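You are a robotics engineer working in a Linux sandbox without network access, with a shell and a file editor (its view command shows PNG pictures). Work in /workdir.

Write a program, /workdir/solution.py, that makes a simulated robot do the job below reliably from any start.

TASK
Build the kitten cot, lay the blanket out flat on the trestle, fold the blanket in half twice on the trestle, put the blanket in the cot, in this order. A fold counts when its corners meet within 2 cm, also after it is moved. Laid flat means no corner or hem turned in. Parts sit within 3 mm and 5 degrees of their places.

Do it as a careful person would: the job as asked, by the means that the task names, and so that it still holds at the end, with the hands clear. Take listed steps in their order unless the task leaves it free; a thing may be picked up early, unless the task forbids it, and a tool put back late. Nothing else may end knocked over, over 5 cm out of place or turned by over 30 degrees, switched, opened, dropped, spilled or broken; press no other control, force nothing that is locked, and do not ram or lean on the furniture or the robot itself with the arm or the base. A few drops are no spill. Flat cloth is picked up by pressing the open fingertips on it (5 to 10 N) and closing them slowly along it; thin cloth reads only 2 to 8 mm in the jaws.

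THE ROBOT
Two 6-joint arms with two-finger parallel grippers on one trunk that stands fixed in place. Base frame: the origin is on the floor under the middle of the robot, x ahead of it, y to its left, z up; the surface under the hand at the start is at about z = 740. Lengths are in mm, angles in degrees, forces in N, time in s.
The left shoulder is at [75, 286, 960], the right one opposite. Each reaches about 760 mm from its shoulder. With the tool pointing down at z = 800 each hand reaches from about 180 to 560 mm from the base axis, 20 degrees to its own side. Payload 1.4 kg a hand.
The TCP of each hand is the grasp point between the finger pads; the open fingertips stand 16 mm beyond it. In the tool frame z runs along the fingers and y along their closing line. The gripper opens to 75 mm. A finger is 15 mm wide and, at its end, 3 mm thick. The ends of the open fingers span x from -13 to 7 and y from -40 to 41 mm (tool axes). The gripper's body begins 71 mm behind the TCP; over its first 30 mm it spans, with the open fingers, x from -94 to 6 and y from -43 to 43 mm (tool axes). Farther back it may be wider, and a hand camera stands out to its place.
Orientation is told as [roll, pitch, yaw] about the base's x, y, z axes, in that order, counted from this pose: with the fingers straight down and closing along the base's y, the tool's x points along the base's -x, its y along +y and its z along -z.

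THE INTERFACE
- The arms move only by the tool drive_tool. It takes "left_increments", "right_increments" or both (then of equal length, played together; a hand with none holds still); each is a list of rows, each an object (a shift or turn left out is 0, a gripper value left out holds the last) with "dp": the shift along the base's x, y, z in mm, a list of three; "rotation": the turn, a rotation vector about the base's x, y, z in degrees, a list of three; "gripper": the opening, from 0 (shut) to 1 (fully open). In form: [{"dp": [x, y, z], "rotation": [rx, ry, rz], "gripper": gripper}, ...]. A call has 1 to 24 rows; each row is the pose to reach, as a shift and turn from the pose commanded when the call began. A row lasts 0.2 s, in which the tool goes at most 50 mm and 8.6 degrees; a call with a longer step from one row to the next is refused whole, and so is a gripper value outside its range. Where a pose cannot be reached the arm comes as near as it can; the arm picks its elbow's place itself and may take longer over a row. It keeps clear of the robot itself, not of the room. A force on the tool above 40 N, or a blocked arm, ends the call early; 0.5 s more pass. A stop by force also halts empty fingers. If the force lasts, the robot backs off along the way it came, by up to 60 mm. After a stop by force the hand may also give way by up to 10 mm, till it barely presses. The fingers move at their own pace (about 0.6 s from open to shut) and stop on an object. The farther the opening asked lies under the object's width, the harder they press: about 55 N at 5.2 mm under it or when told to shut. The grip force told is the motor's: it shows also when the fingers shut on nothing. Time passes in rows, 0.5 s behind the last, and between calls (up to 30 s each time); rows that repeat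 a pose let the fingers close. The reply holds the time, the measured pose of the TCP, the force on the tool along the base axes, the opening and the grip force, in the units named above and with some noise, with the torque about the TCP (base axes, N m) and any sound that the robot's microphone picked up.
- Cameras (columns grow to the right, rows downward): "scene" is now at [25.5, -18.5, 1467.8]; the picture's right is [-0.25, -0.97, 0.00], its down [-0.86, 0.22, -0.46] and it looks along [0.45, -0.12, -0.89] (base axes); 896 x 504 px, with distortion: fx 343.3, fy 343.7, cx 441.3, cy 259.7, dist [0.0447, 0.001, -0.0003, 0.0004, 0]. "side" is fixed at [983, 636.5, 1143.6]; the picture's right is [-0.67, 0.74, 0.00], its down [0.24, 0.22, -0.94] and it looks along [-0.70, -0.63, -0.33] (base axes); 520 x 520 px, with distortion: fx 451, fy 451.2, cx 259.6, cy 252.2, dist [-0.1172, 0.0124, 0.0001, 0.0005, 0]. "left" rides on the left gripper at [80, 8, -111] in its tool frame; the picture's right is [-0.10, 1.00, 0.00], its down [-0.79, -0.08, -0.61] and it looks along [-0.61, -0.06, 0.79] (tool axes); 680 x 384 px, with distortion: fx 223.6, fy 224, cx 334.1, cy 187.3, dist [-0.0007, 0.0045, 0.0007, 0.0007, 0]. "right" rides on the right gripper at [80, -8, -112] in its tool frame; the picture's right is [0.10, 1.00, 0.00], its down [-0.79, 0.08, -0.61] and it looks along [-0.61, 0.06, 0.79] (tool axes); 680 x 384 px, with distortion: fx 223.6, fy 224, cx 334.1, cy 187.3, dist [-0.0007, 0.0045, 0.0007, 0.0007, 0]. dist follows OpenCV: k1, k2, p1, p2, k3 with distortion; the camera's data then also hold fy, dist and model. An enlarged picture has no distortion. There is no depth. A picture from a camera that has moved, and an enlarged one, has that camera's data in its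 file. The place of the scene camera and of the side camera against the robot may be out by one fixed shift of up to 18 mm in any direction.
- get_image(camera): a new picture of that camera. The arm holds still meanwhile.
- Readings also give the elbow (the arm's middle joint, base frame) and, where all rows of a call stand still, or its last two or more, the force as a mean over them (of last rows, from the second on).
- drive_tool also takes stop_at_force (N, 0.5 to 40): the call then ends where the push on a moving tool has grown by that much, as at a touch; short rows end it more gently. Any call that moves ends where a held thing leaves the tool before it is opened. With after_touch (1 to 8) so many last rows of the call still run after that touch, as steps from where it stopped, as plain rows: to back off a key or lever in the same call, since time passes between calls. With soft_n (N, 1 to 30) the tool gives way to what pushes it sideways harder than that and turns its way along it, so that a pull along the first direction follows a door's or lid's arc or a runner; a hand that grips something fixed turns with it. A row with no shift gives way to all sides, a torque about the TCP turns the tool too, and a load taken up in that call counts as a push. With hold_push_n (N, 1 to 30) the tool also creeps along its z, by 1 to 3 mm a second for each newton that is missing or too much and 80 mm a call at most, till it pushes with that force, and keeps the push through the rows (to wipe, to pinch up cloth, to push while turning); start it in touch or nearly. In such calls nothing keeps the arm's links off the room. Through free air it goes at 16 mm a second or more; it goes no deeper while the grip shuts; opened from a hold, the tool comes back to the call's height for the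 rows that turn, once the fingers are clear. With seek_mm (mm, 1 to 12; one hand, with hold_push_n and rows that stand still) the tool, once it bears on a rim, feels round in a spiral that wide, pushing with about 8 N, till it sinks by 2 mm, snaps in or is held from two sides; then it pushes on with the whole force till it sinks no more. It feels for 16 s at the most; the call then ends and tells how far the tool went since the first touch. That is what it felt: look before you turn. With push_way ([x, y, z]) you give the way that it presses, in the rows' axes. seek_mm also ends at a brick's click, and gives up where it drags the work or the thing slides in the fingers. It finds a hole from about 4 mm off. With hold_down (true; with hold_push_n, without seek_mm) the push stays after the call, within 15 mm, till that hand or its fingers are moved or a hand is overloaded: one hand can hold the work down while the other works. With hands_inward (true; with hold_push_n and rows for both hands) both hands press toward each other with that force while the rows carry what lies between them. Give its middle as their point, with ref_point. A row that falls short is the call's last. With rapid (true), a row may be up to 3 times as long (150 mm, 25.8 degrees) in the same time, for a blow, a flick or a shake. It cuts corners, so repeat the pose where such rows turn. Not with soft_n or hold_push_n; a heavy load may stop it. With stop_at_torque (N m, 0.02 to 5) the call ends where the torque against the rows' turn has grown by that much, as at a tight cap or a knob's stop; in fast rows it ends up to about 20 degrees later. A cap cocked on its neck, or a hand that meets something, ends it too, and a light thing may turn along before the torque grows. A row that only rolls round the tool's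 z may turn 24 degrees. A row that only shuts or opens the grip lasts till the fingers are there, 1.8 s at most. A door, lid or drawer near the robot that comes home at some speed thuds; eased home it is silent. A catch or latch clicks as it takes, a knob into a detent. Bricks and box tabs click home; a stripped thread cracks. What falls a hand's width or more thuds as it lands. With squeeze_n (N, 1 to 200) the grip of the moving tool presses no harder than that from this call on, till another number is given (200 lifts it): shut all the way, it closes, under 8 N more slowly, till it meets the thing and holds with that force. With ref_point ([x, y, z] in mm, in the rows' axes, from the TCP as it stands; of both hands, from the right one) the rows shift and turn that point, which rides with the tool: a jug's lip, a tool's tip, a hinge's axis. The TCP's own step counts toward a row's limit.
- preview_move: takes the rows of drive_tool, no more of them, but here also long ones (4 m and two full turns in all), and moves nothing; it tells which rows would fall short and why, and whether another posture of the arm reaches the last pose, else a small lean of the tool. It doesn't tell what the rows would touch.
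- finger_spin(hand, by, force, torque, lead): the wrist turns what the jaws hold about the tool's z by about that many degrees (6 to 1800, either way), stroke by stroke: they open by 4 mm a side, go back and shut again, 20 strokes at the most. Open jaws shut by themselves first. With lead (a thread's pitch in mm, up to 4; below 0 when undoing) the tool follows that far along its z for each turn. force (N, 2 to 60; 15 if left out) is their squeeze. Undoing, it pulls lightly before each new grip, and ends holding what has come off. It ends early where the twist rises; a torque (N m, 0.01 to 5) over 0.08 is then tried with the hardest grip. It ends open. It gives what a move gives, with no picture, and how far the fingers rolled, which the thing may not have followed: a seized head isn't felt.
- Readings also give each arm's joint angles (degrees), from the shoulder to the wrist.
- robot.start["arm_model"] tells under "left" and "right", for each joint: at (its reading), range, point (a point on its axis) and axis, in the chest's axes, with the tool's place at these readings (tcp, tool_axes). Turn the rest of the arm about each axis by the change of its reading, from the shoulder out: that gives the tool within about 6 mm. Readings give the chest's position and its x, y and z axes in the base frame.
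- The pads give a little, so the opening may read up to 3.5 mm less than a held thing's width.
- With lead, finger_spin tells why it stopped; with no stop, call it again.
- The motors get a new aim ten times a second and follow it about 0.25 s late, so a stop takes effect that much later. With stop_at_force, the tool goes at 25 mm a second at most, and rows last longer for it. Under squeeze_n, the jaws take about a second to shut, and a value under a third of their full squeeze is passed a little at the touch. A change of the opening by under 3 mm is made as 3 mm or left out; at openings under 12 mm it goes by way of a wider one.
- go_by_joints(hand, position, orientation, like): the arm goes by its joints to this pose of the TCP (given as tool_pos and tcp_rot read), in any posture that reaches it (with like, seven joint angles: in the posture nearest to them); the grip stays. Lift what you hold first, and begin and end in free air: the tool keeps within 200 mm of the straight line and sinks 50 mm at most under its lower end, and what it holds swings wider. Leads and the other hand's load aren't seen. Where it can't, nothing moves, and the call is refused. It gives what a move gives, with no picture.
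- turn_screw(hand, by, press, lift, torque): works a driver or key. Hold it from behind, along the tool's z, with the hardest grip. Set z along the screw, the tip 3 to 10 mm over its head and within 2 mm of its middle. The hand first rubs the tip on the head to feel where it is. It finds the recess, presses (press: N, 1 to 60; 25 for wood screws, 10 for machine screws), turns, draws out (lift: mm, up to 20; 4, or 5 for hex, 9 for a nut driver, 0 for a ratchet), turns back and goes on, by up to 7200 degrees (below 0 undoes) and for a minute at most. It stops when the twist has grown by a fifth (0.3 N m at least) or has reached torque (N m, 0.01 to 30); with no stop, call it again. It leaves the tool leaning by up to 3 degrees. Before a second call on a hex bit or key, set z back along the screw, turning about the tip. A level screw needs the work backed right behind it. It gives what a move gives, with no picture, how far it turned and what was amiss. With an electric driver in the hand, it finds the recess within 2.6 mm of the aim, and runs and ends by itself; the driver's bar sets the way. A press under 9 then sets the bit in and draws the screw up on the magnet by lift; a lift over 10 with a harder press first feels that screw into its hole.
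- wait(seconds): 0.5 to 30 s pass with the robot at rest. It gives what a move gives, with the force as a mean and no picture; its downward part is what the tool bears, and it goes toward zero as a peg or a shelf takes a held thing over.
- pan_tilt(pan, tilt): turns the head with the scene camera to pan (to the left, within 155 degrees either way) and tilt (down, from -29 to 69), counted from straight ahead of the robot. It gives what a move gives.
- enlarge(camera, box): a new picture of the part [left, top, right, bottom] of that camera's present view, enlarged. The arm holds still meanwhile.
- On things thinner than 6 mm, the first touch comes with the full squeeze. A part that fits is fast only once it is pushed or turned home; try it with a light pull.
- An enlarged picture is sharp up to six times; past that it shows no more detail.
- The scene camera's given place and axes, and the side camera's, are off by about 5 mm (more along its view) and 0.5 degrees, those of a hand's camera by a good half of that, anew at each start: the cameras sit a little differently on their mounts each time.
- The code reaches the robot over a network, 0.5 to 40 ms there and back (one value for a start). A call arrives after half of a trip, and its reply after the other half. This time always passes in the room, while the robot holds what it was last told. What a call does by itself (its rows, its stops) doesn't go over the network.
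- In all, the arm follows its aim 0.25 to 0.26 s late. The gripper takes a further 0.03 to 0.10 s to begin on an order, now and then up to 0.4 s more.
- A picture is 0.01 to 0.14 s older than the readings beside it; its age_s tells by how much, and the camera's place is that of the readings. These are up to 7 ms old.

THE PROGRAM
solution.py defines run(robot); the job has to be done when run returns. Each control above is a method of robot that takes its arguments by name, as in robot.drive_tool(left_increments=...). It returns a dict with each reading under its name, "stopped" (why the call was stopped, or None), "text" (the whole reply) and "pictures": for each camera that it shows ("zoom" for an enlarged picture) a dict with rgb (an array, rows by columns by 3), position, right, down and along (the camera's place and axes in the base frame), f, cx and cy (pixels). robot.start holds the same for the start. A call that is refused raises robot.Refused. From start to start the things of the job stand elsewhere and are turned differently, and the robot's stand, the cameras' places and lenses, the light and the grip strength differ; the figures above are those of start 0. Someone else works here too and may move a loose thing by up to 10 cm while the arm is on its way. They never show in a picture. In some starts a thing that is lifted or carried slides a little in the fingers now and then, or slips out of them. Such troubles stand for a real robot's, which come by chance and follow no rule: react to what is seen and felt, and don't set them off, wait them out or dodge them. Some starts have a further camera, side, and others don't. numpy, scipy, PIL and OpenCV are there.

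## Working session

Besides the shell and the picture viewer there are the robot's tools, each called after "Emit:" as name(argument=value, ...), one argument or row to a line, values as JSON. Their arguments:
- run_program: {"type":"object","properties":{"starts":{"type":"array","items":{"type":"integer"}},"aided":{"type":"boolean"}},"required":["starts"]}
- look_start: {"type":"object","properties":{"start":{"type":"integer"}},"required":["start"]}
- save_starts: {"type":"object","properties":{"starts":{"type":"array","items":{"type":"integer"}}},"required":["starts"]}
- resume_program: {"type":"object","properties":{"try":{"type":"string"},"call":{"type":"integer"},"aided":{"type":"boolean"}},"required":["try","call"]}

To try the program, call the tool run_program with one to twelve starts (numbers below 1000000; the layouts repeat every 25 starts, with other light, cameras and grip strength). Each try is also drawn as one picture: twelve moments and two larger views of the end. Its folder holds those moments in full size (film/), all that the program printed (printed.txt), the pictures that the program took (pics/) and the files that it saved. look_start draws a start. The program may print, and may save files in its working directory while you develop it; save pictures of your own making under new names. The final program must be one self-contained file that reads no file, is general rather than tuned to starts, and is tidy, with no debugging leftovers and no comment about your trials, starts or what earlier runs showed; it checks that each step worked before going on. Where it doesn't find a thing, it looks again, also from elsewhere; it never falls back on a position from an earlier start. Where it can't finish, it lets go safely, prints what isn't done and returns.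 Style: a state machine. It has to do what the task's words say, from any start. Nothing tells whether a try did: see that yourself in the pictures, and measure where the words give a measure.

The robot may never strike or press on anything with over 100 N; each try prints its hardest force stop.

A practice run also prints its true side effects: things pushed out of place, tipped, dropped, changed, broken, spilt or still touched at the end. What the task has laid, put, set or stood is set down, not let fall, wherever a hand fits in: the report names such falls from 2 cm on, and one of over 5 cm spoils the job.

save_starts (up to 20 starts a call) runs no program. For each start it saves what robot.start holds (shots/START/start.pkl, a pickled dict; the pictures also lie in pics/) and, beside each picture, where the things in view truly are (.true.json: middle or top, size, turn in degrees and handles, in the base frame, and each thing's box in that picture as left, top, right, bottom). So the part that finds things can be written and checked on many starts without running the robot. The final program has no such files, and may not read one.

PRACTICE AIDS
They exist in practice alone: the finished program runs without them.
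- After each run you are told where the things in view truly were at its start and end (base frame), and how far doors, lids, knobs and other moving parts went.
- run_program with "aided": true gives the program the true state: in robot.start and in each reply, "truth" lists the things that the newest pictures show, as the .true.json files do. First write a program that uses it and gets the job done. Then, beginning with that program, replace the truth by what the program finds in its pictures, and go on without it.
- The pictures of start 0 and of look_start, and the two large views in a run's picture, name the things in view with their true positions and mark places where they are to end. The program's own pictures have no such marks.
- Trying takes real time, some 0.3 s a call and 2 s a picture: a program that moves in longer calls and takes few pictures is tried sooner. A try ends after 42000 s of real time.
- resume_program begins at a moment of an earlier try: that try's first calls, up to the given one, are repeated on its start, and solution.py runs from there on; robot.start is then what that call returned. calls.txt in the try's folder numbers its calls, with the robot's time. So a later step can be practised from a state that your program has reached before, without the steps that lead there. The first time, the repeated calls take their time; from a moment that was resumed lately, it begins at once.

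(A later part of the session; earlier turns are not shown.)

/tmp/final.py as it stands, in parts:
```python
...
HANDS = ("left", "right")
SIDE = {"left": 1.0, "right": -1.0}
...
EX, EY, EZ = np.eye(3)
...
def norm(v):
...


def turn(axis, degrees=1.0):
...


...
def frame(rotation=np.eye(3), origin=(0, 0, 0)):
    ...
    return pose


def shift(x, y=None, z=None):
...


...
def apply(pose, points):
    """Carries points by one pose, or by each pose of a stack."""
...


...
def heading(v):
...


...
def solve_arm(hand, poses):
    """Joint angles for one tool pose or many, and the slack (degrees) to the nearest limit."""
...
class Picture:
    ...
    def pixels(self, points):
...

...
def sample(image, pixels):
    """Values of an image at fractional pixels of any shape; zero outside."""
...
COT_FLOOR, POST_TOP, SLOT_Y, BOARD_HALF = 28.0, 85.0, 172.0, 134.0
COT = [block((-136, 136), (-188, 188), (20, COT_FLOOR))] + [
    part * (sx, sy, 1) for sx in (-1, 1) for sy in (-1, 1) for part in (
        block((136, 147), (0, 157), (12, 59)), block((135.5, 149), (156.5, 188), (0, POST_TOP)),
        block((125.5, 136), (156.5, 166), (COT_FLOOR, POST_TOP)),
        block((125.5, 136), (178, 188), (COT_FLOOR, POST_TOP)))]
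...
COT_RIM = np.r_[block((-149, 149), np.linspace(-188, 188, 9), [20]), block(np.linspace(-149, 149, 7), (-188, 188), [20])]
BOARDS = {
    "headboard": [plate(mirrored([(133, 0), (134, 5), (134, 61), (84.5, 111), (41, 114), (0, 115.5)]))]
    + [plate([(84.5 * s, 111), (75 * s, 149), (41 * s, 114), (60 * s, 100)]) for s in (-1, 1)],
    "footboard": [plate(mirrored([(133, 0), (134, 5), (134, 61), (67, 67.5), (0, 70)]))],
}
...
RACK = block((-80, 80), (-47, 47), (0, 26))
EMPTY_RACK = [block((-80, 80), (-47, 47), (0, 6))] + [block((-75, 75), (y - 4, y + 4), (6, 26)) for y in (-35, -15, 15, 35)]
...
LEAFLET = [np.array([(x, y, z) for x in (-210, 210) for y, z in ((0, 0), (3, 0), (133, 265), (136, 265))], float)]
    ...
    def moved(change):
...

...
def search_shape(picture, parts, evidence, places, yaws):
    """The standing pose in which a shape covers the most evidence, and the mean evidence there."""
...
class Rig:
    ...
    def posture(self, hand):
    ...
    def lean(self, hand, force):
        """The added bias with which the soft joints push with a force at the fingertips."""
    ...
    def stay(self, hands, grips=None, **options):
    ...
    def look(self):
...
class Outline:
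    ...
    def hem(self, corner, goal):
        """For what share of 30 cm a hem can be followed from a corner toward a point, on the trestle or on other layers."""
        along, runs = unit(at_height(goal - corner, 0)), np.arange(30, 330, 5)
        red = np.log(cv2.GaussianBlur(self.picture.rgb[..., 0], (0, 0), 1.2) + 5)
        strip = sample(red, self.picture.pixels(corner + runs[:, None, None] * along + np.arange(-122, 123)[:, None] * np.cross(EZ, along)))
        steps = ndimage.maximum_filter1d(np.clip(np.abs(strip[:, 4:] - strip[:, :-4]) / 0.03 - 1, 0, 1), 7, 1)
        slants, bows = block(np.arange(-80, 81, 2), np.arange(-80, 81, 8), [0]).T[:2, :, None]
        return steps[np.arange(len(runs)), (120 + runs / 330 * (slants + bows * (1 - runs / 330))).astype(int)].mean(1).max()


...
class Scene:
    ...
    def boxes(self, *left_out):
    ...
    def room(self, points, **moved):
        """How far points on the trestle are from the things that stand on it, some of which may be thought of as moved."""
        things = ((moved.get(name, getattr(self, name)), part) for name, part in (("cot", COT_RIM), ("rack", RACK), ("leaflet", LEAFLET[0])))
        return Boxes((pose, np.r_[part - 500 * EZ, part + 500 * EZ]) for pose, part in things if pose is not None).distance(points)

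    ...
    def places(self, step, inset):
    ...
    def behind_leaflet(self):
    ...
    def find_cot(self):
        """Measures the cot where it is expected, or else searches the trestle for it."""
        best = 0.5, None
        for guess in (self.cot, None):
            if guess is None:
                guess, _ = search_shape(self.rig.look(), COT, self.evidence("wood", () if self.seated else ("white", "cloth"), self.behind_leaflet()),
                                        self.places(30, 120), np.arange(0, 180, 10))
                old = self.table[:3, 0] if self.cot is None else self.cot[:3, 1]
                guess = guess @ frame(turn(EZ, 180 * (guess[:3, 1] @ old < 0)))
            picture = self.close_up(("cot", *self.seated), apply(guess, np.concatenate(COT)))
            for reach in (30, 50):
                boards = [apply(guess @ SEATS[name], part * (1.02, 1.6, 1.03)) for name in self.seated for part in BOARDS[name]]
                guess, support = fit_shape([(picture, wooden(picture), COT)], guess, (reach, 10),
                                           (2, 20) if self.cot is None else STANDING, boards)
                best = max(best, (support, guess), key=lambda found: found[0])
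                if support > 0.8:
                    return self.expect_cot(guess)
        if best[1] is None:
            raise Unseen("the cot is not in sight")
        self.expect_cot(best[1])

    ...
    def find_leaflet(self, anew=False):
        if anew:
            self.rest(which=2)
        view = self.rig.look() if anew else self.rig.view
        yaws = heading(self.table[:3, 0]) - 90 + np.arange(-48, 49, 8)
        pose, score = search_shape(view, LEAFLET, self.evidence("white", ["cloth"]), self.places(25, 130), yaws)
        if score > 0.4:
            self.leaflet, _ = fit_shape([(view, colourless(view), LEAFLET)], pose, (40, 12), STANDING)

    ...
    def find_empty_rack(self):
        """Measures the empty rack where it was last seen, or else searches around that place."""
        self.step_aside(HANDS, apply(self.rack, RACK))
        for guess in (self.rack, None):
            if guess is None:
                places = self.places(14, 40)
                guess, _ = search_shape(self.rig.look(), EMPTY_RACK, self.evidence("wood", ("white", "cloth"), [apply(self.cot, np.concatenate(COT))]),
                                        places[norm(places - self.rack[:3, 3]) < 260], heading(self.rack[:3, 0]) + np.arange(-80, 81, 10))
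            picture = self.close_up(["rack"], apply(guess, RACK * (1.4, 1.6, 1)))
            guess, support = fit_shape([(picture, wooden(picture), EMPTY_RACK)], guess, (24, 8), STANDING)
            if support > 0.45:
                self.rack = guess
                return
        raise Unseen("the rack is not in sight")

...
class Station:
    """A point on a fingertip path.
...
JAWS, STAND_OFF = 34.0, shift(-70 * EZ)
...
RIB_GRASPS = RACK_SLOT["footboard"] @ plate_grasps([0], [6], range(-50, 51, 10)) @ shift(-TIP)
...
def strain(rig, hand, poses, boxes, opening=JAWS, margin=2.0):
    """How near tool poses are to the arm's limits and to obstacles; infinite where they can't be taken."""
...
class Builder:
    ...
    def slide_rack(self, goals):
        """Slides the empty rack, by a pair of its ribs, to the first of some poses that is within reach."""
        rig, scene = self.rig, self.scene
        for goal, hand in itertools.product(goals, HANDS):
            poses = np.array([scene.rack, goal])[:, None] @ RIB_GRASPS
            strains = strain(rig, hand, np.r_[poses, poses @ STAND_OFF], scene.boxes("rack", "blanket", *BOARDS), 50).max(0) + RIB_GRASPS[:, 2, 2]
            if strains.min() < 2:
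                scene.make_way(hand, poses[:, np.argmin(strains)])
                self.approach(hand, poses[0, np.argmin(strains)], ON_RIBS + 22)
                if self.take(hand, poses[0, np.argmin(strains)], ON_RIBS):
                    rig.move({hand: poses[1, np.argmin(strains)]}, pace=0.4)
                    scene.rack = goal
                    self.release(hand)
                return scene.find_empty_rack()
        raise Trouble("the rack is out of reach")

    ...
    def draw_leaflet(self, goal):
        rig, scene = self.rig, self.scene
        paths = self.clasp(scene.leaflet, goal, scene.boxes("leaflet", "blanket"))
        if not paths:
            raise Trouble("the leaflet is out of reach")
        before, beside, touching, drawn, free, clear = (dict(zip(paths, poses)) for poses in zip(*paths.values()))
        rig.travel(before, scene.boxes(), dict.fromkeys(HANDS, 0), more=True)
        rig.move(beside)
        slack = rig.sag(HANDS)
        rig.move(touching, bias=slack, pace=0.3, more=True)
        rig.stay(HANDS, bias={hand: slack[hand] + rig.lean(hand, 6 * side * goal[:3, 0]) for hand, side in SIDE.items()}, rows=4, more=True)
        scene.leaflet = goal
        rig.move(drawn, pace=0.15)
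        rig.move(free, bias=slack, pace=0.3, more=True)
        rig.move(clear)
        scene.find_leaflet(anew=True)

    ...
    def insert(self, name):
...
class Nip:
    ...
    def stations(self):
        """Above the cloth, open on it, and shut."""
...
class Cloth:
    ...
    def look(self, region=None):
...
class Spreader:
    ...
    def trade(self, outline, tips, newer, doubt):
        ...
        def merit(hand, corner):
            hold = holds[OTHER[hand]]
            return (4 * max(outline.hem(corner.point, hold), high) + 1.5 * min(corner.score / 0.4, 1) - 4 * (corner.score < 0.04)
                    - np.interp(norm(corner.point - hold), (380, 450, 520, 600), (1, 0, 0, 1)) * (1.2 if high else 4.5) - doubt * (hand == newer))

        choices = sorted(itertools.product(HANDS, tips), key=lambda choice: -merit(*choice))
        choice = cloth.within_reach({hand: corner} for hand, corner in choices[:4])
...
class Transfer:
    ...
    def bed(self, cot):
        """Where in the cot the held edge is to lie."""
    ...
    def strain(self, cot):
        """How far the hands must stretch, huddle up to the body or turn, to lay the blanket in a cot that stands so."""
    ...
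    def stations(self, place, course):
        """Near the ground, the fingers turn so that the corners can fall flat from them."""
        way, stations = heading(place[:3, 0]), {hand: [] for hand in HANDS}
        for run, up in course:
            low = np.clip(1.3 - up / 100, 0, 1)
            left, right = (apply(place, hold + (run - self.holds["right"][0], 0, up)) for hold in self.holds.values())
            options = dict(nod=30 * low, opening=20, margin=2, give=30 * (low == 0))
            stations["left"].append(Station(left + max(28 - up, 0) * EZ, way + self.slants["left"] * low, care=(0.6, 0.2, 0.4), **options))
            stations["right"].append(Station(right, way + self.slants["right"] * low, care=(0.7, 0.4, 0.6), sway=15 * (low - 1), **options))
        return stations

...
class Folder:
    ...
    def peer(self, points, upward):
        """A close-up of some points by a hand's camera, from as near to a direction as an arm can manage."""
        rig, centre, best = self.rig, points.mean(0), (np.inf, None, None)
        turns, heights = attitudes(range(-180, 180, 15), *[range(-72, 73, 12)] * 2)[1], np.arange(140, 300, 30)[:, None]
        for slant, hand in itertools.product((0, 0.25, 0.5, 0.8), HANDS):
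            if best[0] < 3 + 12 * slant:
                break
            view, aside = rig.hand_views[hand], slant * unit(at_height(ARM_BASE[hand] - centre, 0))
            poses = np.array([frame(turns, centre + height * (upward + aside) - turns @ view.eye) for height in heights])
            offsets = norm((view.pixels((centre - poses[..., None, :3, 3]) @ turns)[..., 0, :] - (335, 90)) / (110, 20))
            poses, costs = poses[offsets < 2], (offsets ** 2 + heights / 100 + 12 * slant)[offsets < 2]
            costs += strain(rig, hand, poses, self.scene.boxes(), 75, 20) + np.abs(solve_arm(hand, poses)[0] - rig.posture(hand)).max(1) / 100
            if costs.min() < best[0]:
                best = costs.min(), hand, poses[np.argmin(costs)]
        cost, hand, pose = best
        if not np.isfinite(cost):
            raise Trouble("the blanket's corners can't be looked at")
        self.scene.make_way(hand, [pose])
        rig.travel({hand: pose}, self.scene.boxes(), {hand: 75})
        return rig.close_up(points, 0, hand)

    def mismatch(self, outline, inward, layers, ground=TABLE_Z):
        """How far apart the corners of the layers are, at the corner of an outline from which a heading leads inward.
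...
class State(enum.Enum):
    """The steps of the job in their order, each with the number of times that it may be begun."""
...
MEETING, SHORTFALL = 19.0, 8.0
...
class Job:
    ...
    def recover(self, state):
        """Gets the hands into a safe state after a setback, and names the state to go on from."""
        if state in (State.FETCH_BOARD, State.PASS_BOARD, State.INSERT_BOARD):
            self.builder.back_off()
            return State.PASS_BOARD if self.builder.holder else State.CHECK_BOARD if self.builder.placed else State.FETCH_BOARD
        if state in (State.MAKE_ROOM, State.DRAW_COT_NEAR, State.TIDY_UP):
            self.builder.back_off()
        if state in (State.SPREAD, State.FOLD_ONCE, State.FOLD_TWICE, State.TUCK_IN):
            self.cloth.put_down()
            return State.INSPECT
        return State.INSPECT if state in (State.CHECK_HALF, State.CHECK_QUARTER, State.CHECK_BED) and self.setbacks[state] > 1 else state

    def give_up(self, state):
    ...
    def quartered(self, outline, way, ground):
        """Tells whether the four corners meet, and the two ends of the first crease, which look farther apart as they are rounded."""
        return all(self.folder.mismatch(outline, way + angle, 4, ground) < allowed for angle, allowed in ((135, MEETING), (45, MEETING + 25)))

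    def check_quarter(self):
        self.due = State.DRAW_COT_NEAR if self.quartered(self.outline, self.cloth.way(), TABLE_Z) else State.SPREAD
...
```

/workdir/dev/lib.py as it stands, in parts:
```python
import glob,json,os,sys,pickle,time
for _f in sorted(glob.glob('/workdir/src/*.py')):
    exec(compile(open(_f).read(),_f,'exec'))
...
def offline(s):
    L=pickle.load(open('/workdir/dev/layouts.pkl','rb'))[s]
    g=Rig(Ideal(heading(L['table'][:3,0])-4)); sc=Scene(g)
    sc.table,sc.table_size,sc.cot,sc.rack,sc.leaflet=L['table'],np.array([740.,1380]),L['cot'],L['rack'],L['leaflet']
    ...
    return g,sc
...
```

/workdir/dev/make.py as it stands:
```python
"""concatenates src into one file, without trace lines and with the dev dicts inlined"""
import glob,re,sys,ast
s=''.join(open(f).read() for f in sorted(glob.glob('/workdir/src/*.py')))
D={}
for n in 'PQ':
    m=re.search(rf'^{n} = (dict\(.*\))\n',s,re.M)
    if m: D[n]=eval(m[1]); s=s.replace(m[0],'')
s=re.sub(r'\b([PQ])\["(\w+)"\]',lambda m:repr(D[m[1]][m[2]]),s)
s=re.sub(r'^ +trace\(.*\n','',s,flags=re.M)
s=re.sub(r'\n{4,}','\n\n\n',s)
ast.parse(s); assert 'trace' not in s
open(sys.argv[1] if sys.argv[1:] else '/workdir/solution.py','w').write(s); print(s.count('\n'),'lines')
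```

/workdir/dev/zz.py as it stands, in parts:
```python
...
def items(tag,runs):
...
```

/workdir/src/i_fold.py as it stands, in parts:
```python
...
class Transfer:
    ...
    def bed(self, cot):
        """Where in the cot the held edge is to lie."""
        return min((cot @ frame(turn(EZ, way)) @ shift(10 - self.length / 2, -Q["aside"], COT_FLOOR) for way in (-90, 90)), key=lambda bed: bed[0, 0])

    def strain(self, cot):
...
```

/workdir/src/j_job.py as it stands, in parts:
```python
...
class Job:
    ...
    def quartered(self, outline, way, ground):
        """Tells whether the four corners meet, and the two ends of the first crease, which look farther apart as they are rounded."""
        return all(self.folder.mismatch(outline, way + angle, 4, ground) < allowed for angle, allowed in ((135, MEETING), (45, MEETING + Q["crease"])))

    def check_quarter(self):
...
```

```bash
cd /workdir && cat > /tmp/e.py <<'EOF'
import sys; sys.path.insert(0,'/workdir/dev')
from lib import *
import glob
def anysub(old,new):
    hit=[f for f in glob.glob('/workdir/src/*.py') if old in open(f).read()]
    assert len(hit)==1,(old,hit)
    s=open(hit[0]).read(); assert s.count(old)==1; open(hit[0],'w').write(s.replace(old,new))
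anysub('''        strip = sample(red, self.picture.pixels(corner + runs[:, None, None] * along + np.arange(-122, 123)[:, None] * np.cross(EZ, along)))
''','''        across = np.arange(-122, 123)[:, None] * np.cross(EZ, along)
        strip = sample(red, self.picture.pixels(corner + runs[:, None, None] * along + across))
''')
anysub('''        things = ((moved.get(name, getattr(self, name)), part) for name, part in (("cot", COT_RIM), ("rack", RACK), ("leaflet", LEAFLET[0])))
''','''        parts = {"cot": COT_RIM, "rack": RACK, "leaflet": LEAFLET[0]}
        things = ((moved.get(name, getattr(self, name)), part) for name, part in parts.items())
''')
anysub('''                guess, _ = search_shape(self.rig.look(), COT, self.evidence("wood", () if self.seated else ("white", "cloth"), self.behind_leaflet()),
                                        self.places(30, 120), np.arange(0, 180, 10))
''','''                view = self.rig.look()
                evidence = self.evidence("wood", () if self.seated else ("white", "cloth"), self.behind_leaflet())
                guess, _ = search_shape(view, COT, evidence, self.places(30, 120), np.arange(0, 180, 10))
''')
anysub('''                places = self.places(14, 40)
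                guess, _ = search_shape(self.rig.look(), EMPTY_RACK, self.evidence("wood", ("white", "cloth"), [apply(self.cot, np.concatenate(COT))]),
                                        places[norm(places - self.rack[:3, 3]) < 260], heading(self.rack[:3, 0]) + np.arange(-80, 81, 10))
''','''                view, places = self.rig.look(), self.places(14, 40)
                evidence = self.evidence("wood", ("white", "cloth"), [apply(self.cot, np.concatenate(COT))])
                guess, _ = search_shape(view, EMPTY_RACK, evidence, places[norm(places - self.rack[:3, 3]) < 260],
                                        heading(self.rack[:3, 0]) + np.arange(-80, 81, 10))
''')
anysub('''            strains = strain(rig, hand, np.r_[poses, poses @ STAND_OFF], scene.boxes("rack", "blanket", *BOARDS), 50).max(0) + RIB_GRASPS[:, 2, 2]
''','''            strains = (strain(rig, hand, np.r_[poses, poses @ STAND_OFF], scene.boxes("rack", "blanket", *BOARDS), 50).max(0)
                       + RIB_GRASPS[:, 2, 2])
''')
anysub('''        rig.stay(HANDS, bias={hand: slack[hand] + rig.lean(hand, 6 * side * goal[:3, 0]) for hand, side in SIDE.items()}, rows=4, more=True)
''','''        squeezing = {hand: slack[hand] + rig.lean(hand, 6 * side * goal[:3, 0]) for hand, side in SIDE.items()}
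        rig.stay(HANDS, bias=squeezing, rows=4, more=True)
''')
anysub('''(1, 0, 0, 1)) * (1.2 if high else 4.5) - doubt * (hand == newer))
''','''(1, 0, 0, 1)) * (1.2 if high else 4.5)
                    - doubt * (hand == newer))
''')
anysub('''        return min((cot @ frame(turn(EZ, way)) @ shift(10 - self.length / 2, -Q["aside"], COT_FLOOR) for way in (-90, 90)), key=lambda bed: bed[0, 0])
''','''        beds = [cot @ frame(turn(EZ, way)) @ shift(10 - self.length / 2, -Q["aside"], COT_FLOOR) for way in (-90, 90)]
        return min(beds, key=lambda bed: bed[0, 0])
''')
anysub('''            costs += strain(rig, hand, poses, self.scene.boxes(), 75, 20) + np.abs(solve_arm(hand, poses)[0] - rig.posture(hand)).max(1) / 100
''','''            costs += strain(rig, hand, poses, self.scene.boxes(), 75, 20)
            costs += np.abs(solve_arm(hand, poses)[0] - rig.posture(hand)).max(1) / 100
''')
anysub('''            stations["left"].append(Station(left + max(28 - up, 0) * EZ, way + self.slants["left"] * low, care=(0.6, 0.2, 0.4), **options))
            stations["right"].append(Station(right, way + self.slants["right"] * low, care=(0.7, 0.4, 0.6), sway=15 * (low - 1), **options))
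''','''            closing = {hand: way + slant * low for hand, slant in self.slants.items()}
            stations["left"].append(Station(left + max(28 - up, 0) * EZ, closing["left"], care=(0.6, 0.2, 0.4), **options))
            stations["right"].append(Station(right, closing["right"], care=(0.7, 0.4, 0.6), sway=15 * (low - 1), **options))
''')
anysub('''        return State.INSPECT if state in (State.CHECK_HALF, State.CHECK_QUARTER, State.CHECK_BED) and self.setbacks[state] > 1 else state
''','''        if state in (State.CHECK_HALF, State.CHECK_QUARTER, State.CHECK_BED) and self.setbacks[state] > 1:
            return State.INSPECT
        return state
''')
anysub('''        return all(self.folder.mismatch(outline, way + angle, 4, ground) < allowed for angle, allowed in ((135, MEETING), (45, MEETING + Q["crease"])))
''','''        return all(self.folder.mismatch(outline, way + angle, 4, ground) < allowed
                   for angle, allowed in ((135, MEETING), (45, MEETING + Q["crease"])))
''')
EOF
python3 /tmp/e.py && python3 dev/make.py /tmp/final.py && python3 dev/lint.py /tmp/final.py; cat solution.py; cat dev/qq.py | head -50; cat dev/tl.py | head -30; grep -n "def whole" -A25 dev/lib.py; grep -n "LEAN" dev/lib.py
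```

```text
2851 lines
lines >120 115 >140 2 max 142
2234         """Gives up a hold for the free corner from which a long hem runs to the other hand; names the hand that does so.
2321     """The corners of stacked layers in a grid of points that runs outward along both hems.
['import contextlib', 'import enum', 'import itertools', 'import cv2', 'import numpy as np', 'from scipy import ndimage, optimize, signal', 'from scipy.spatial.transform import Rotation']
['print("Could not %s: %s." % (state.task, trouble))', 'print("Not done: %s." % "; ".join(step.task for step in steps[first:max(first + ']
import sys; sys.path.insert(0,'/workdir/dev')
from lib import *
@guard
def run(robot):
    VERBOSE[0]=False; CAP[0]=2000; LEAN[0]=True
    whole(robot); log('END')
import sys; sys.path.insert(0,'/workdir/dev')
from lib import *
def qs(run):
    for f in sorted(glob.glob(f'/workdir/runs/{run}_start*/q*.pkl')):
        p,W,C=pickle.load(open(f,'rb')); t=np.arange(246)/245
        yield f.split('start')[1][:-4],pic(p),W[0,0]+np.dstack(np.meshgrid(t,t))@[W[0,1]-W[0,0],W[1,0]-W[0,0]],C
if __name__=='__main__':
  ims=[]
  for n,p,W,C in qs(sys.argv[1]):
    if not eval(sys.argv[2]): continue
    try: K=layer_corners(p,W)
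    except Trouble: K=W[0,:1]
    rgb=sample(p.rgb,p.pixels(W)); m=np.median(rgb[20:100,20:100,0]); im=np.ascontiguousarray(np.clip(200*(rgb/m)**float(os.environ.get('G',1)),0,255).astype(np.uint8)); B=np.array([W[0,1]-W[0,0],W[1,0]-W[0,0]])*9
    for q in K: cv2.drawMarker(im,tuple(int(v) for v in B@(q-W[0,0])),(0,255,255),cv2.MARKER_TILTED_CROSS,8,1)
    for q in C: cv2.circle(im,tuple(int(v) for v in B@(p.raised(q[None],W[0,0,2])[0]-W[0,0])),3,(255,255,0),1)
    tr=norm((C[:,None]-C)[...,:2]).max() if len(C) else 0
    ims.append(label(im[26:,26:].copy(),f'{n} {norm(K[:,None]-K).max():.0f}/{tr:.0f}'))
  print(len(ims)); mosaic(ims[:56],8)
import re,glob,sys,collections
# timeline of runs
tot=collections.Counter(); cnt=collections.Counter()
AB=dict(MAKE_ROOM='R',SPREAD='S',FOLD_ONCE='f',FOLD_TWICE='F',DRAW_COT_NEAR='D',TUCK_IN='T',TIDY_UP='U',WITHDRAW='W')
for f in sorted(glob.glob(f'runs/{sys.argv[1]}_start*/log.txt')):
    row=f[14:].split('/')[0]+':'; last=None; t=0; tr=None
    for l in open(f):
        m=re.match(r'\[(\d+) t=([\d.]+)',l)
        if m: t=float(m[2]); n=m[1]
        m=re.search(r'STATE (\w+)',l)
        if m:
            if last: tot[last[0]]+=t-last[1]; cnt[last[0]]+=1
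            last=m[1],t; row+=AB.get(m[1],'')
        if ' trade ' in l: row+='.'
        m=re.search(r'FOLD(1|2|COT) \[[^\]]*\] (.*)',l)
        if m and len(sys.argv)>2: row+='{'+re.sub(r', \d+\]',' ',m[2]).replace('[','').replace(', ',',').replace('  ',' ').strip()+'}'
        m=re.search(r'layers TRUE ([\d.]+) (\d)',l)
        if m: tr=float(m[1])
        m=re.search(r'mismatch \d \S+ ([\d.]+)',l)
        if m: row+=f'<{float(m[1]):.0f}/{tr:.0f}>'
        if l.startswith('TROUBLE'): row+=f' !{n}:'+l[8:].split('[')[0].strip()[-26:]+'! '
    print(row,int(t))
print({k:(cnt[k],int(v/cnt[k])) for k,v in tot.items()})
254:def whole(robot,first='FETCH_BOARD'):
255-    g,sc=prepared(robot); j=Job(robot); j.rig,j.scene,j.homes=g,sc,dict(cot=sc.cot,rack=sc.rack,leaflet=sc.leaflet); j.builder,j.cloth=Builder(g,sc),Cloth(g,sc); j.spreader,j.folder=Spreader(j.cloth),Folder(j.cloth)
256-    if first=='MAKE_ROOM': no_build()
257-    j.run(State[first]); return j
258-def again(robot,run,call):
259-    g,j,st=restore(robot,f'/workdir/runs/{run}_start{start_no()}/cp{call}.pkl'); j.begun[st]-=1; return j,st
260-class _Old(pickle.Unpickler):
261-    def find_class(s,m,n): return (lambda v:next((x for x in State if x.task==v[0]),State.INSPECT)) if n=='State' else super().find_class(m,n)
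262-def again(robot,run,call):
263-    d=f'/workdir/runs/{run}_start{start_no()}'; g,j,st=_Old(open(f'{d}/cp{call}.pkl','rb')).load(); g.robot=robot; robot.t=g.reading['t']; robot.n=call; open('start.pkl','wb').write(open(d+'/start.pkl','rb').read())
264-    robot.start['pictures']={'scene':0,'left':0,'right':0,**pickle.load(open(d+'/start.pkl','rb'))['pictures']}
265-    j.begun={**dict.fromkeys(State,0),**j.begun}; j.setbacks={**dict.fromkeys(State,0),**j.setbacks}; j.begun[st]-=1
266-    if not isinstance(j.setbacks,dict): j.setbacks=dict.fromkeys(State,0); j.due=st; j.spreader.shortfall=15.
267-    return j,st
268-def try_tuck(robot,run,call,see=True,whole=False,**k):
269-    j,st=again(robot,run,call); [(Q if a in Q and not a.startswith('P') else P).update({a.lstrip('P'):b}) for a,b in k.items()]; c=j.cloth
270-    if see: PEEK[:]=['right',[]]
271-    if not whole:
272-        def stop(*a,**k): raise SystemError('halt')
273-        c.carry=stop
274-    try: j.tuck_in(); j.scene.rest(which=2); fold_state(c,c.look(),'COT')
275-    finally:
276-        if see: sheet(PEEK[1],5)
277-
278-def no_build():
279-    global ON_RIBS,RIB_GRASPS
62:LEAN=[False]
68:    if LEAN[0]: stage=tuck=grips=peek=state=keep_at=None; hands=()
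```

```bash
cd /workdir && sed -i 's/CAP\[0\]=2000/CAP[0]=1700/' solution.py && cat solution.py && sed -n 55,140p dev/lib.py | cut -c1-220 | head -60
```

```text
import sys; sys.path.insert(0,'/workdir/dev')
from lib import *
@guard
def run(robot):
    VERBOSE[0]=False; CAP[0]=1700; LEAN[0]=True
    whole(robot); log('END')
    return img

def u8(p): return np.clip(p.rgb,0,255).astype(np.uint8)
SPY=[None]; _k=[0]
def fmt(x):
    if isinstance(x,(float,np.floating)): return f'{x:.2f}'
    return str(x)
LEAN=[False]
def trace(*a,show=None,img=None,outline=None,hands=(),board=None,pose=None,keep=None,quiet=False,grips=None,stage=None,job=None,peek=None,tuck=None,flap=None,marked=None,keep_at=None,state=None,corners=None):
    s=SPY[0]
    if quiet: return
    if s is None: print(*map(fmt,a)); return
    tag=''
    if LEAN[0]: stage=tuck=grips=peek=state=keep_at=None; hands=()
    if keep is not None and KEEP[0]:
        pk=lambda p: {**p.__dict__,'rgb':u8(p)}
        pickle.dump(([pk(p) for p in keep[0]],*keep[1:],dict(s.T)),open(f'k{s.n:03d}.pkl','wb'))
    if board and s.T:
        if pose is None: s.get_image(camera='scene')
        if board in s.T:
            o=s.T[board]; c=s.T['kitten cot'] if 'kitten cot' in s.T else s.T['cot']; C=frame(turn(EZ,c['yaw']),at_height(c.get('centre',c.get('top')),740)); mid=(0,0,o['size'][2]/2)
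            t=apply(inverse(C),o['centre'])
            if pose is None: a+=('TRUE',t-apply(SEATS[board],mid),wrap(o['yaw']-c['yaw']),o['tilt'])
            else: a+=('ERR',apply(pose,mid)-t,wrap(heading(pose[:3,0])-o['yaw']+c['yaw']))
    if corners:
        p,W,K=corners; im=np.ascontiguousarray(np.clip(255*(sample(p.rgb,p.pixels(W))/255)**0.55,0,255).astype(np.uint8)); B=np.array([W[0,1]-W[0,0],W[1,0]-W[0,0]])*9
        for q in K: cv2.drawMarker(im,tuple(int(v) for v in B@(q-W[0,0])),(0,0,0),cv2.MARKER_TILTED_CROSS,8,2)
        C=np.array(s.T['blanket']['own_corners'],float) if s.T else np.zeros((0,3)); C=C[norm((C-W[150,150])[:,:2])<110]
        for q in C: cv2.circle(im,tuple(int(v) for v in B@(p.raised(q[None],W[0,0,2])[0]-W[0,0])),3,(255,255,0),1)
        tr=norm((C[:,None]-C)[...,:2]).max() if len(C) else 0; a+=('TRUE',tr,len(C),'slant',(p.eye-W[150,150])[:2]/(p.eye-W[0,0])[2]); img=label(im,f'{start_no()}/{s.n} {norm(K[:,None]-K).max():.0f}/{tr:.0f}')
        pickle.dump(({**p.__dict__,'rgb':u8(p)},W[::245,::245],C),open(f'q{s.n:04d}.pkl','wb'))
    if outline is not None:
        img=show_outline(outline,s.T); pickle.dump((s.n,outline.points,s.T.get('blanket')),open(f'o{s.n:03d}.pkl','wb'))
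    if stage:
        c,f=stage; p=c.rig.close_up(np.array([e+turn(EZ,f.way)@v for e in f.ends.values() for v in block((50,-f.length/2-50),(-40,40),[0])]),0); C=np.array(s.T['blanket']['own_corners'],float)-c.off; A=turn(EZ,f.way); ti
        pickle.dump(({**p.__dict__,'rgb':u8(p)},C,f,tips,{h:c.rig.joints(h) for h in HANDS}),open(f's{s.n:03d}.pkl','wb')); i=lambda v:np.round(v).astype(int).tolist()
        for h in HANDS:
            near=C[np.abs((C-f.ends[h])@A[:,1])<90]; near=near[np.argsort(near[:,2])]
            a+=(h[0],'tip',i((tips[h]-f.ends[h])@A),'off',i((tips[h]-tip(c.rig.goal[h]))@A),'z',c.rig.goal[h][:3,2]@A,'C',i((near-f.ends[h])@A))
        img=cv2.resize(u8(p),(p.size[0]*400//p.size[1],400),interpolation=cv2.INTER_AREA)
    if job:
        j,st=job; c=j.cloth; tag={'FOLD_ONCE':'FLAT','CHECK_HALF':'1','CHECK_QUARTER':'2','CHECK_BED':'COT','WITHDRAW':'COT'}.get(st.name)
        if tag and not j.setbacks[st]:
            try: fold_state(c,c.look(apply(j.scene.cot,COT_RIM)) if tag=='COT' else j.outline,tag)
            except Exception as e: why(e)
        tag=''; checkpoint(j.rig,j,st)
        if st.name in VARY: vary(VARY[st.name])
        if st.name in HALT or s.t>CAP[0]+200 and st.name!='CHECK_BED' or s.t>CAP[0] and st.name in('SPREAD','PASS_BOARD','FETCH_BOARD'): raise SystemError('halt')
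    if peek and PEEK:
        c,nips=peek; rig=c.rig
        while rig.queue: rig._send({})
        h=PEEK[0]; n=nips[h]; PEEK[1].append(np.concatenate([cv2.resize(u8(rig.close_up(n.point+block((-45,55),(-65,65),[15]),0)),(360,280),interpolation=cv2.INTER_AREA),cv2.resize(np.asarray(s.enlarge(camera=h,box=[250,
        a=(a[0],rig.gap(h),'tips',((apply(rig.pose(h),TIP+np.outer((-.5,.5),EY)*rig.gap(h))-n.point)@A).round().astype(int).tolist(),'C',((C-n.point)@A).astype(int).tolist())
    if flap:
        f,h,o,hold=flap; A=turn(EZ,f.way); L=(o.points-hold)@A; sd=f.sides[h]; bare=sample(colour_masks(o.picture)['green'].astype(np.float32),o.picture.pixels(o.points+6*o.outward))>.5; ok=bare&(o.outward@A[:,1]*sd>.8)
        a+=('tip',((hold-f.starts[h])@A).round().astype(int).tolist(),'hem',[int(np.median(L[m,1])*sd) if m.any() else None for r in (50,90,130) for m in [ok&(abs(L[:,0]-r)<15)]])
    if tuck:
        c=tuck; at=(tip(c.rig.pose('left'))+tip(c.rig.pose('right')))/2; at=at_height(at,(at[2]+760)/2); img=cv2.resize(u8(c.rig.close_up(at+block((-190,190),(-190,190),[0]),0)),(460,400),interpolation=cv2.INTER_AREA)
        if 'side' in s.start['pictures'] and VERBOSE[0]: img=np.concatenate([img,side_view(at,230,200,(460,400))])
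        C=np.array(s.T['blanket']['own_corners'],float)[c.ids][[1,0,3,2]]; a+=((C-at_height(C[0],740)).astype(int).tolist(),'max',int(max(norm((p-q)[:2]) for p in C for q in C)),'span',c.span(),norm(tip(c.rig.goal['left'
```

Emit:
run_program(
  starts=[400,404,407,409,412,414,415,416,419,420,421,422],
  aided=true,
)

```text
start 400: the program ran to its end; ended at 160 s after 81 calls; force stops 0; side effects: none; picture: runs/132_start400/film.png
truly, at the start (base frame, mm): headboard middle [354.0, 291.0, 820.0], turned 15.0 degrees; footboard middle [367.0, 243.0, 781.0], turned 15.0 degrees; blanket middle [349.0, -56.0, 763.0], its own corners [[323.0, 18.0, 747.0], [434.0, 46.0, 752.0], [327.0, -59.0, 794.0], [191.0, -143.0, 743.0]], 22% lying open; trestle top [530.0, 0.0, 740.0], turned -90.0 degrees; cot top [385.0, -420.0, 768.0], turned -90.0 degrees; board rack middle [361.0, 267.0, 753.0], turned 15.0 degrees; kitten cot middle [385.0, -420.0, 782.0], turned -90.0 degrees; cot leaflet middle [740.0, 116.0, 873.0], turned -100.0 degrees
truly, at the end (base frame, mm): headboard middle [356.0, 291.0, 820.0], turned 15.0 degrees; footboard middle [367.0, 243.0, 781.0], turned 15.0 degrees; blanket middle [349.0, -56.0, 763.0], its own corners [[323.0, 18.0, 747.0], [434.0, 46.0, 752.0], [327.0, -59.0, 794.0], [191.0, -143.0, 743.0]], 22% lying open; trestle top [530.0, 0.0, 740.0], turned -90.0 degrees; cot top [363.0, -438.0, 768.0], turned -84.0 degrees

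start 404: the program ran to its end; ended at 165 s after 88 calls; force stops 0; side effects: none; picture: runs/132_start404/film.png
truly, at the start (base frame, mm): headboard middle [493.0, 247.0, 820.0], turned -26.0 degrees; footboard middle [471.0, 202.0, 781.0], turned -26.0 degrees; blanket middle [419.0, -7.0, 761.0], its own corners [[394.0, 79.0, 743.0], [541.0, 69.0, 753.0], [489.0, -196.0, 743.0], [244.0, -32.0, 743.0]], 30% lying open; trestle top [580.0, -50.0, 740.0], turned -90.0 degrees; cot top [435.0, -470.0, 768.0], turned -90.0 degrees; kitten cot middle [435.0, -470.0, 782.0], turned -90.0 degrees; board rack middle [482.0, 224.0, 753.0], turned -26.0 degrees
truly, at the end (base frame, mm): headboard middle [491.0, 247.0, 820.0], turned -26.0 degrees; footboard middle [471.0, 202.0, 781.0], turned -26.0 degrees; blanket middle [419.0, -7.0, 761.0], its own corners [[394.0, 79.0, 743.0], [541.0, 69.0, 753.0], [489.0, -196.0, 743.0], [244.0, -32.0, 743.0]], 30% lying open; trestle top [580.0, -50.0, 740.0], turned -90.0 degrees; cot top [405.0, -472.0, 768.0], turned -82.0 degrees

start 407: the program ran to its end; ended at 160 s after 81 calls; force stops 0; side effects: none; picture: runs/132_start407/film.png
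truly, at the start (base frame, mm): headboard middle [397.0, 224.0, 820.0], turned -14.0 degrees; footboard middle [384.0, 175.0, 781.0], turned -14.0 degrees; blanket middle [460.0, -151.0, 763.0], its own corners [[419.0, -65.0, 760.0], [515.0, -27.0, 756.0], [447.0, -177.0, 804.0], [308.0, -254.0, 743.0]], 24% lying open; trestle top [580.0, -150.0, 740.0], turned -90.0 degrees; cot top [435.0, -570.0, 768.0], turned -90.0 degrees; board rack middle [391.0, 199.0, 753.0], turned -14.0 degrees; kitten cot middle [435.0, -570.0, 782.0], turned -90.0 degrees
truly, at the end (base frame, mm): headboard middle [394.0, 224.0, 820.0], turned -14.0 degrees; footboard middle [384.0, 175.0, 781.0], turned -14.0 degrees; blanket middle [460.0, -151.0, 763.0], its own corners [[419.0, -65.0, 760.0], [515.0, -27.0, 756.0], [447.0, -177.0, 804.0], [308.0, -254.0, 743.0]], 24% lying open; trestle top [580.0, -150.0, 740.0], turned -90.0 degrees; cot top [415.0, -574.0, 768.0], turned -84.0 degrees

start 409: the program ran to its end; ended at 165 s after 82 calls; force stops 0; side effects: none; picture: runs/132_start409/film.png
truly, at the start (base frame, mm): headboard middle [361.0, 245.0, 820.0], turned 12.0 degrees; footboard middle [371.0, 196.0, 781.0], turned 12.0 degrees; blanket middle [426.0, -223.0, 765.0], its own corners [[401.0, -138.0, 743.0], [542.0, -142.0, 745.0], [389.0, -215.0, 781.0], [243.0, -272.0, 744.0]], 22% lying open; trestle top [580.0, -150.0, 740.0], turned -90.0 degrees; cot top [435.0, -570.0, 768.0], turned -90.0 degrees; board rack middle [366.0, 221.0, 753.0], turned 12.0 degrees; kitten cot middle [435.0, -570.0, 782.0], turned -90.0 degrees
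truly, at the end (base frame, mm): headboard middle [356.0, 244.0, 820.0], turned 13.0 degrees; footboard middle [371.0, 196.0, 781.0], turned 13.0 degrees; blanket middle [426.0, -223.0, 765.0], its own corners [[401.0, -138.0, 743.0], [542.0, -142.0, 745.0], [389.0, -215.0, 781.0], [243.0, -272.0, 744.0]], 22% lying open; trestle top [580.0, -150.0, 740.0], turned -90.0 degrees; cot top [417.0, -575.0, 768.0], turned -84.0 degrees

start 412: the program ran to its end; ended at 177 s after 93 calls; force stops 0; side effects: none; picture: runs/132_start412/film.png
truly, at the start (base frame, mm): headboard middle [432.0, 232.0, 820.0], turned 12.0 degrees; footboard middle [443.0, 183.0, 781.0], turned 12.0 degrees; blanket middle [467.0, -175.0, 764.0], its own corners [[423.0, -102.0, 755.0], [554.0, -69.0, 751.0], [430.0, -196.0, 776.0], [301.0, -252.0, 743.0]], 22% lying open; trestle top [630.0, -100.0, 740.0], turned -90.0 degrees; cot top [485.0, -520.0, 768.0], turned -90.0 degrees; board rack middle [437.0, 207.0, 753.0], turned 12.0 degrees; kitten cot middle [485.0, -520.0, 782.0], turned -90.0 degrees
truly, at the end (base frame, mm): headboard middle [437.0, 233.0, 820.0], turned 12.0 degrees; footboard middle [443.0, 183.0, 781.0], turned 12.0 degrees; blanket middle [467.0, -175.0, 764.0], its own corners [[423.0, -102.0, 755.0], [554.0, -69.0, 751.0], [430.0, -196.0, 776.0], [301.0, -252.0, 743.0]], 22% lying open; trestle top [630.0, -100.0, 740.0], turned -90.0 degrees; cot top [473.0, -571.0, 768.0], turned -77.0 degrees

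start 414: the program ran to its end; ended at 157 s after 76 calls; force stops 0; side effects: none; picture: runs/132_start414/film.png
truly, at the start (base frame, mm): headboard middle [433.0, 381.0, 820.0], turned 6.0 degrees; footboard middle [438.0, 331.0, 781.0], turned 6.0 degrees; blanket middle [411.0, -113.0, 765.0], its own corners [[376.0, -31.0, 760.0], [502.0, -15.0, 758.0], [389.0, -144.0, 819.0], [246.0, -182.0, 743.0]], 23% lying open; trestle top [580.0, -50.0, 740.0], turned -90.0 degrees; cot top [435.0, -470.0, 768.0], turned -90.0 degrees; board rack middle [435.0, 356.0, 753.0], turned 6.0 degrees; kitten cot middle [435.0, -470.0, 782.0], turned -90.0 degrees
truly, at the end (base frame, mm): headboard middle [435.0, 381.0, 820.0], turned 6.0 degrees; footboard middle [438.0, 331.0, 781.0], turned 6.0 degrees; blanket middle [411.0, -113.0, 765.0], its own corners [[376.0, -31.0, 760.0], [502.0, -15.0, 758.0], [389.0, -144.0, 819.0], [246.0, -182.0, 743.0]], 23% lying open; trestle top [580.0, -50.0, 740.0], turned -90.0 degrees; cot top [425.0, -526.0, 768.0], turned -81.0 degrees

start 415: the program ran to its end; ended at 188 s after 100 calls; force stops 0; side effects: none; picture: runs/132_start415/film.png
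truly, at the start (base frame, mm): headboard middle [535.0, 315.0, 820.0], turned -15.0 degrees; footboard middle [522.0, 266.0, 781.0], turned -15.0 degrees; blanket middle [447.0, -144.0, 764.0], its own corners [[411.0, -68.0, 752.0], [541.0, -49.0, 754.0], [413.0, -164.0, 788.0], [279.0, -216.0, 743.0]], 22% lying open; trestle top [630.0, -100.0, 740.0], turned -90.0 degrees; cot top [485.0, -520.0, 768.0], turned -90.0 degrees; board rack middle [529.0, 290.0, 753.0], turned -15.0 degrees; kitten cot middle [485.0, -520.0, 782.0], turned -90.0 degrees
truly, at the end (base frame, mm): headboard middle [538.0, 314.0, 820.0], turned -15.0 degrees; footboard middle [522.0, 266.0, 781.0], turned -15.0 degrees; blanket middle [447.0, -144.0, 764.0], its own corners [[411.0, -68.0, 752.0], [541.0, -49.0, 754.0], [413.0, -164.0, 788.0], [279.0, -216.0, 743.0]], 22% lying open; trestle top [630.0, -100.0, 740.0], turned -90.0 degrees; cot top [477.0, -568.0, 768.0], turned -78.0 degrees

start 416: the program ran to its end; ended at 180 s after 96 calls; force stops 0; side effects: none; picture: runs/132_start416/film.png
truly, at the start (base frame, mm): headboard middle [420.0, 360.0, 820.0], turned -15.0 degrees; footboard middle [408.0, 312.0, 781.0], turned -15.0 degrees; blanket middle [416.0, 75.0, 765.0], its own corners [[394.0, 155.0, 743.0], [506.0, 173.0, 753.0], [376.0, 68.0, 774.0], [251.0, 5.0, 743.0]], 22% lying open; trestle top [580.0, 50.0, 740.0], turned -90.0 degrees; cot top [435.0, -370.0, 768.0], turned -90.0 degrees; board rack middle [414.0, 336.0, 753.0], turned -15.0 degrees; kitten cot middle [435.0, -370.0, 782.0], turned -90.0 degrees
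truly, at the end (base frame, mm): headboard middle [419.0, 360.0, 820.0], turned -14.0 degrees; footboard middle [408.0, 312.0, 781.0], turned -14.0 degrees; blanket middle [416.0, 75.0, 765.0], its own corners [[394.0, 155.0, 743.0], [506.0, 173.0, 753.0], [376.0, 68.0, 774.0], [251.0, 5.0, 743.0]], 22% lying open; trestle top [580.0, 50.0, 740.0], turned -90.0 degrees; cot top [469.0, -316.0, 768.0], turned -54.0 degrees

start 419: the program ran to its end; ended at 157 s after 78 calls; force stops 0; side effects: none; picture: runs/132_start419/film.png
truly, at the start (base frame, mm): headboard middle [404.0, 193.0, 820.0], turned -30.0 degrees; footboard middle [379.0, 150.0, 781.0], turned -30.0 degrees; blanket middle [398.0, -301.0, 765.0], its own corners [[341.0, -239.0, 743.0], [469.0, -193.0, 751.0], [357.0, -332.0, 790.0], [228.0, -377.0, 746.0]], 21% lying open; trestle top [580.0, -250.0, 740.0], turned -90.0 degrees; cot top [435.0, -670.0, 768.0], turned -90.0 degrees; board rack middle [392.0, 171.0, 753.0], turned -30.0 degrees; kitten cot middle [435.0, -670.0, 782.0], turned -90.0 degrees
truly, at the end (base frame, mm): headboard middle [404.0, 192.0, 820.0], turned -30.0 degrees; footboard middle [379.0, 149.0, 781.0], turned -30.0 degrees; blanket middle [398.0, -301.0, 765.0], its own corners [[341.0, -239.0, 743.0], [469.0, -193.0, 751.0], [357.0, -332.0, 790.0], [228.0, -377.0, 746.0]], 21% lying open; trestle top [580.0, -250.0, 740.0], turned -90.0 degrees; cot top [412.0, -668.0, 768.0], turned -83.0 degrees

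start 420: the program ran to its end; ended at 188 s after 99 calls; force stops 0; side effects: none; picture: runs/132_start420/film.png
truly, at the start (base frame, mm): headboard middle [459.0, 240.0, 820.0], turned -1.0 degrees; footboard middle [459.0, 190.0, 781.0], turned -1.0 degrees; blanket middle [468.0, -118.0, 764.0], its own corners [[424.0, -38.0, 761.0], [531.0, -1.0, 754.0], [441.0, -159.0, 811.0], [295.0, -192.0, 743.0]], 24% lying open; trestle top [630.0, -100.0, 740.0], turned -90.0 degrees; cot top [485.0, -520.0, 768.0], turned -90.0 degrees; board rack middle [459.0, 215.0, 753.0], turned -1.0 degrees
truly, at the end (base frame, mm): headboard middle [459.0, 239.0, 820.0], turned -1.0 degrees; footboard middle [458.0, 189.0, 781.0], turned -1.0 degrees; blanket middle [468.0, -118.0, 764.0], its own corners [[424.0, -38.0, 761.0], [531.0, -1.0, 754.0], [441.0, -159.0, 811.0], [295.0, -192.0, 743.0]], 24% lying open; trestle top [630.0, -100.0, 740.0], turned -90.0 degrees; cot top [479.0, -564.0, 768.0], turned -77.0 degrees

start 421: the program ran to its end; ended at 1663 s after 783 calls; force stops 0; side effects: none; picture: runs/132_start421/film.png
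truly, at the start (base frame, mm): headboard middle [464.0, 150.0, 820.0], turned -9.0 degrees; footboard middle [457.0, 100.0, 781.0], turned -9.0 degrees; blanket middle [431.0, -139.0, 764.0], its own corners [[373.0, -85.0, 743.0], [509.0, -31.0, 755.0], [413.0, -156.0, 803.0], [275.0, -239.0, 743.0]], 22% lying open; trestle top [580.0, -150.0, 740.0], turned -90.0 degrees; cot top [435.0, -570.0, 768.0], turned -90.0 degrees; board rack middle [460.0, 125.0, 753.0], turned -9.0 degrees; kitten cot middle [435.0, -570.0, 782.0], turned -90.0 degrees
truly, at the end (base frame, mm): headboard middle [606.0, -587.0, 843.0], turned -93.0 degrees; footboard middle [263.0, -570.0, 803.0], turned -93.0 degrees; blanket middle [442.0, -590.0, 779.0], its own corners [[532.0, -704.0, 790.0], [533.0, -717.0, 787.0], [538.0, -714.0, 777.0], [533.0, -706.0, 771.0]], 25% lying open; trestle top [580.0, -150.0, 740.0], turned -90.0 degrees; cot top [435.0, -579.0, 768.0], turned -93.0 degrees

start 422: the program ran to its end; ended at 169 s after 84 calls; force stops 0; side effects: none; picture: runs/132_start422/film.png
truly, at the start (base frame, mm): headboard middle [476.0, 365.0, 820.0], turned 3.0 degrees; footboard middle [479.0, 315.0, 781.0], turned 3.0 degrees; blanket middle [464.0, 49.0, 764.0], its own corners [[435.0, 127.0, 743.0], [582.0, 124.0, 749.0], [436.0, 60.0, 787.0], [286.0, 17.0, 745.0]], 21% lying open; trestle top [580.0, 50.0, 740.0], turned -90.0 degrees; cot top [435.0, -370.0, 768.0], turned -90.0 degrees; board rack middle [478.0, 340.0, 753.0], turned 3.0 degrees; kitten cot middle [435.0, -370.0, 782.0], turned -90.0 degrees
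truly, at the end (base frame, mm): headboard middle [482.0, 365.0, 820.0], turned 3.0 degrees; footboard middle [479.0, 315.0, 781.0], turned 3.0 degrees; blanket middle [464.0, 49.0, 764.0], its own corners [[435.0, 127.0, 743.0], [582.0, 124.0, 749.0], [436.0, 60.0, 787.0], [286.0, 17.0, 745.0]], 21% lying open; trestle top [580.0, 50.0, 740.0], turned -90.0 degrees; cot top [521.0, -401.0, 768.0], turned -60.0 degrees
```

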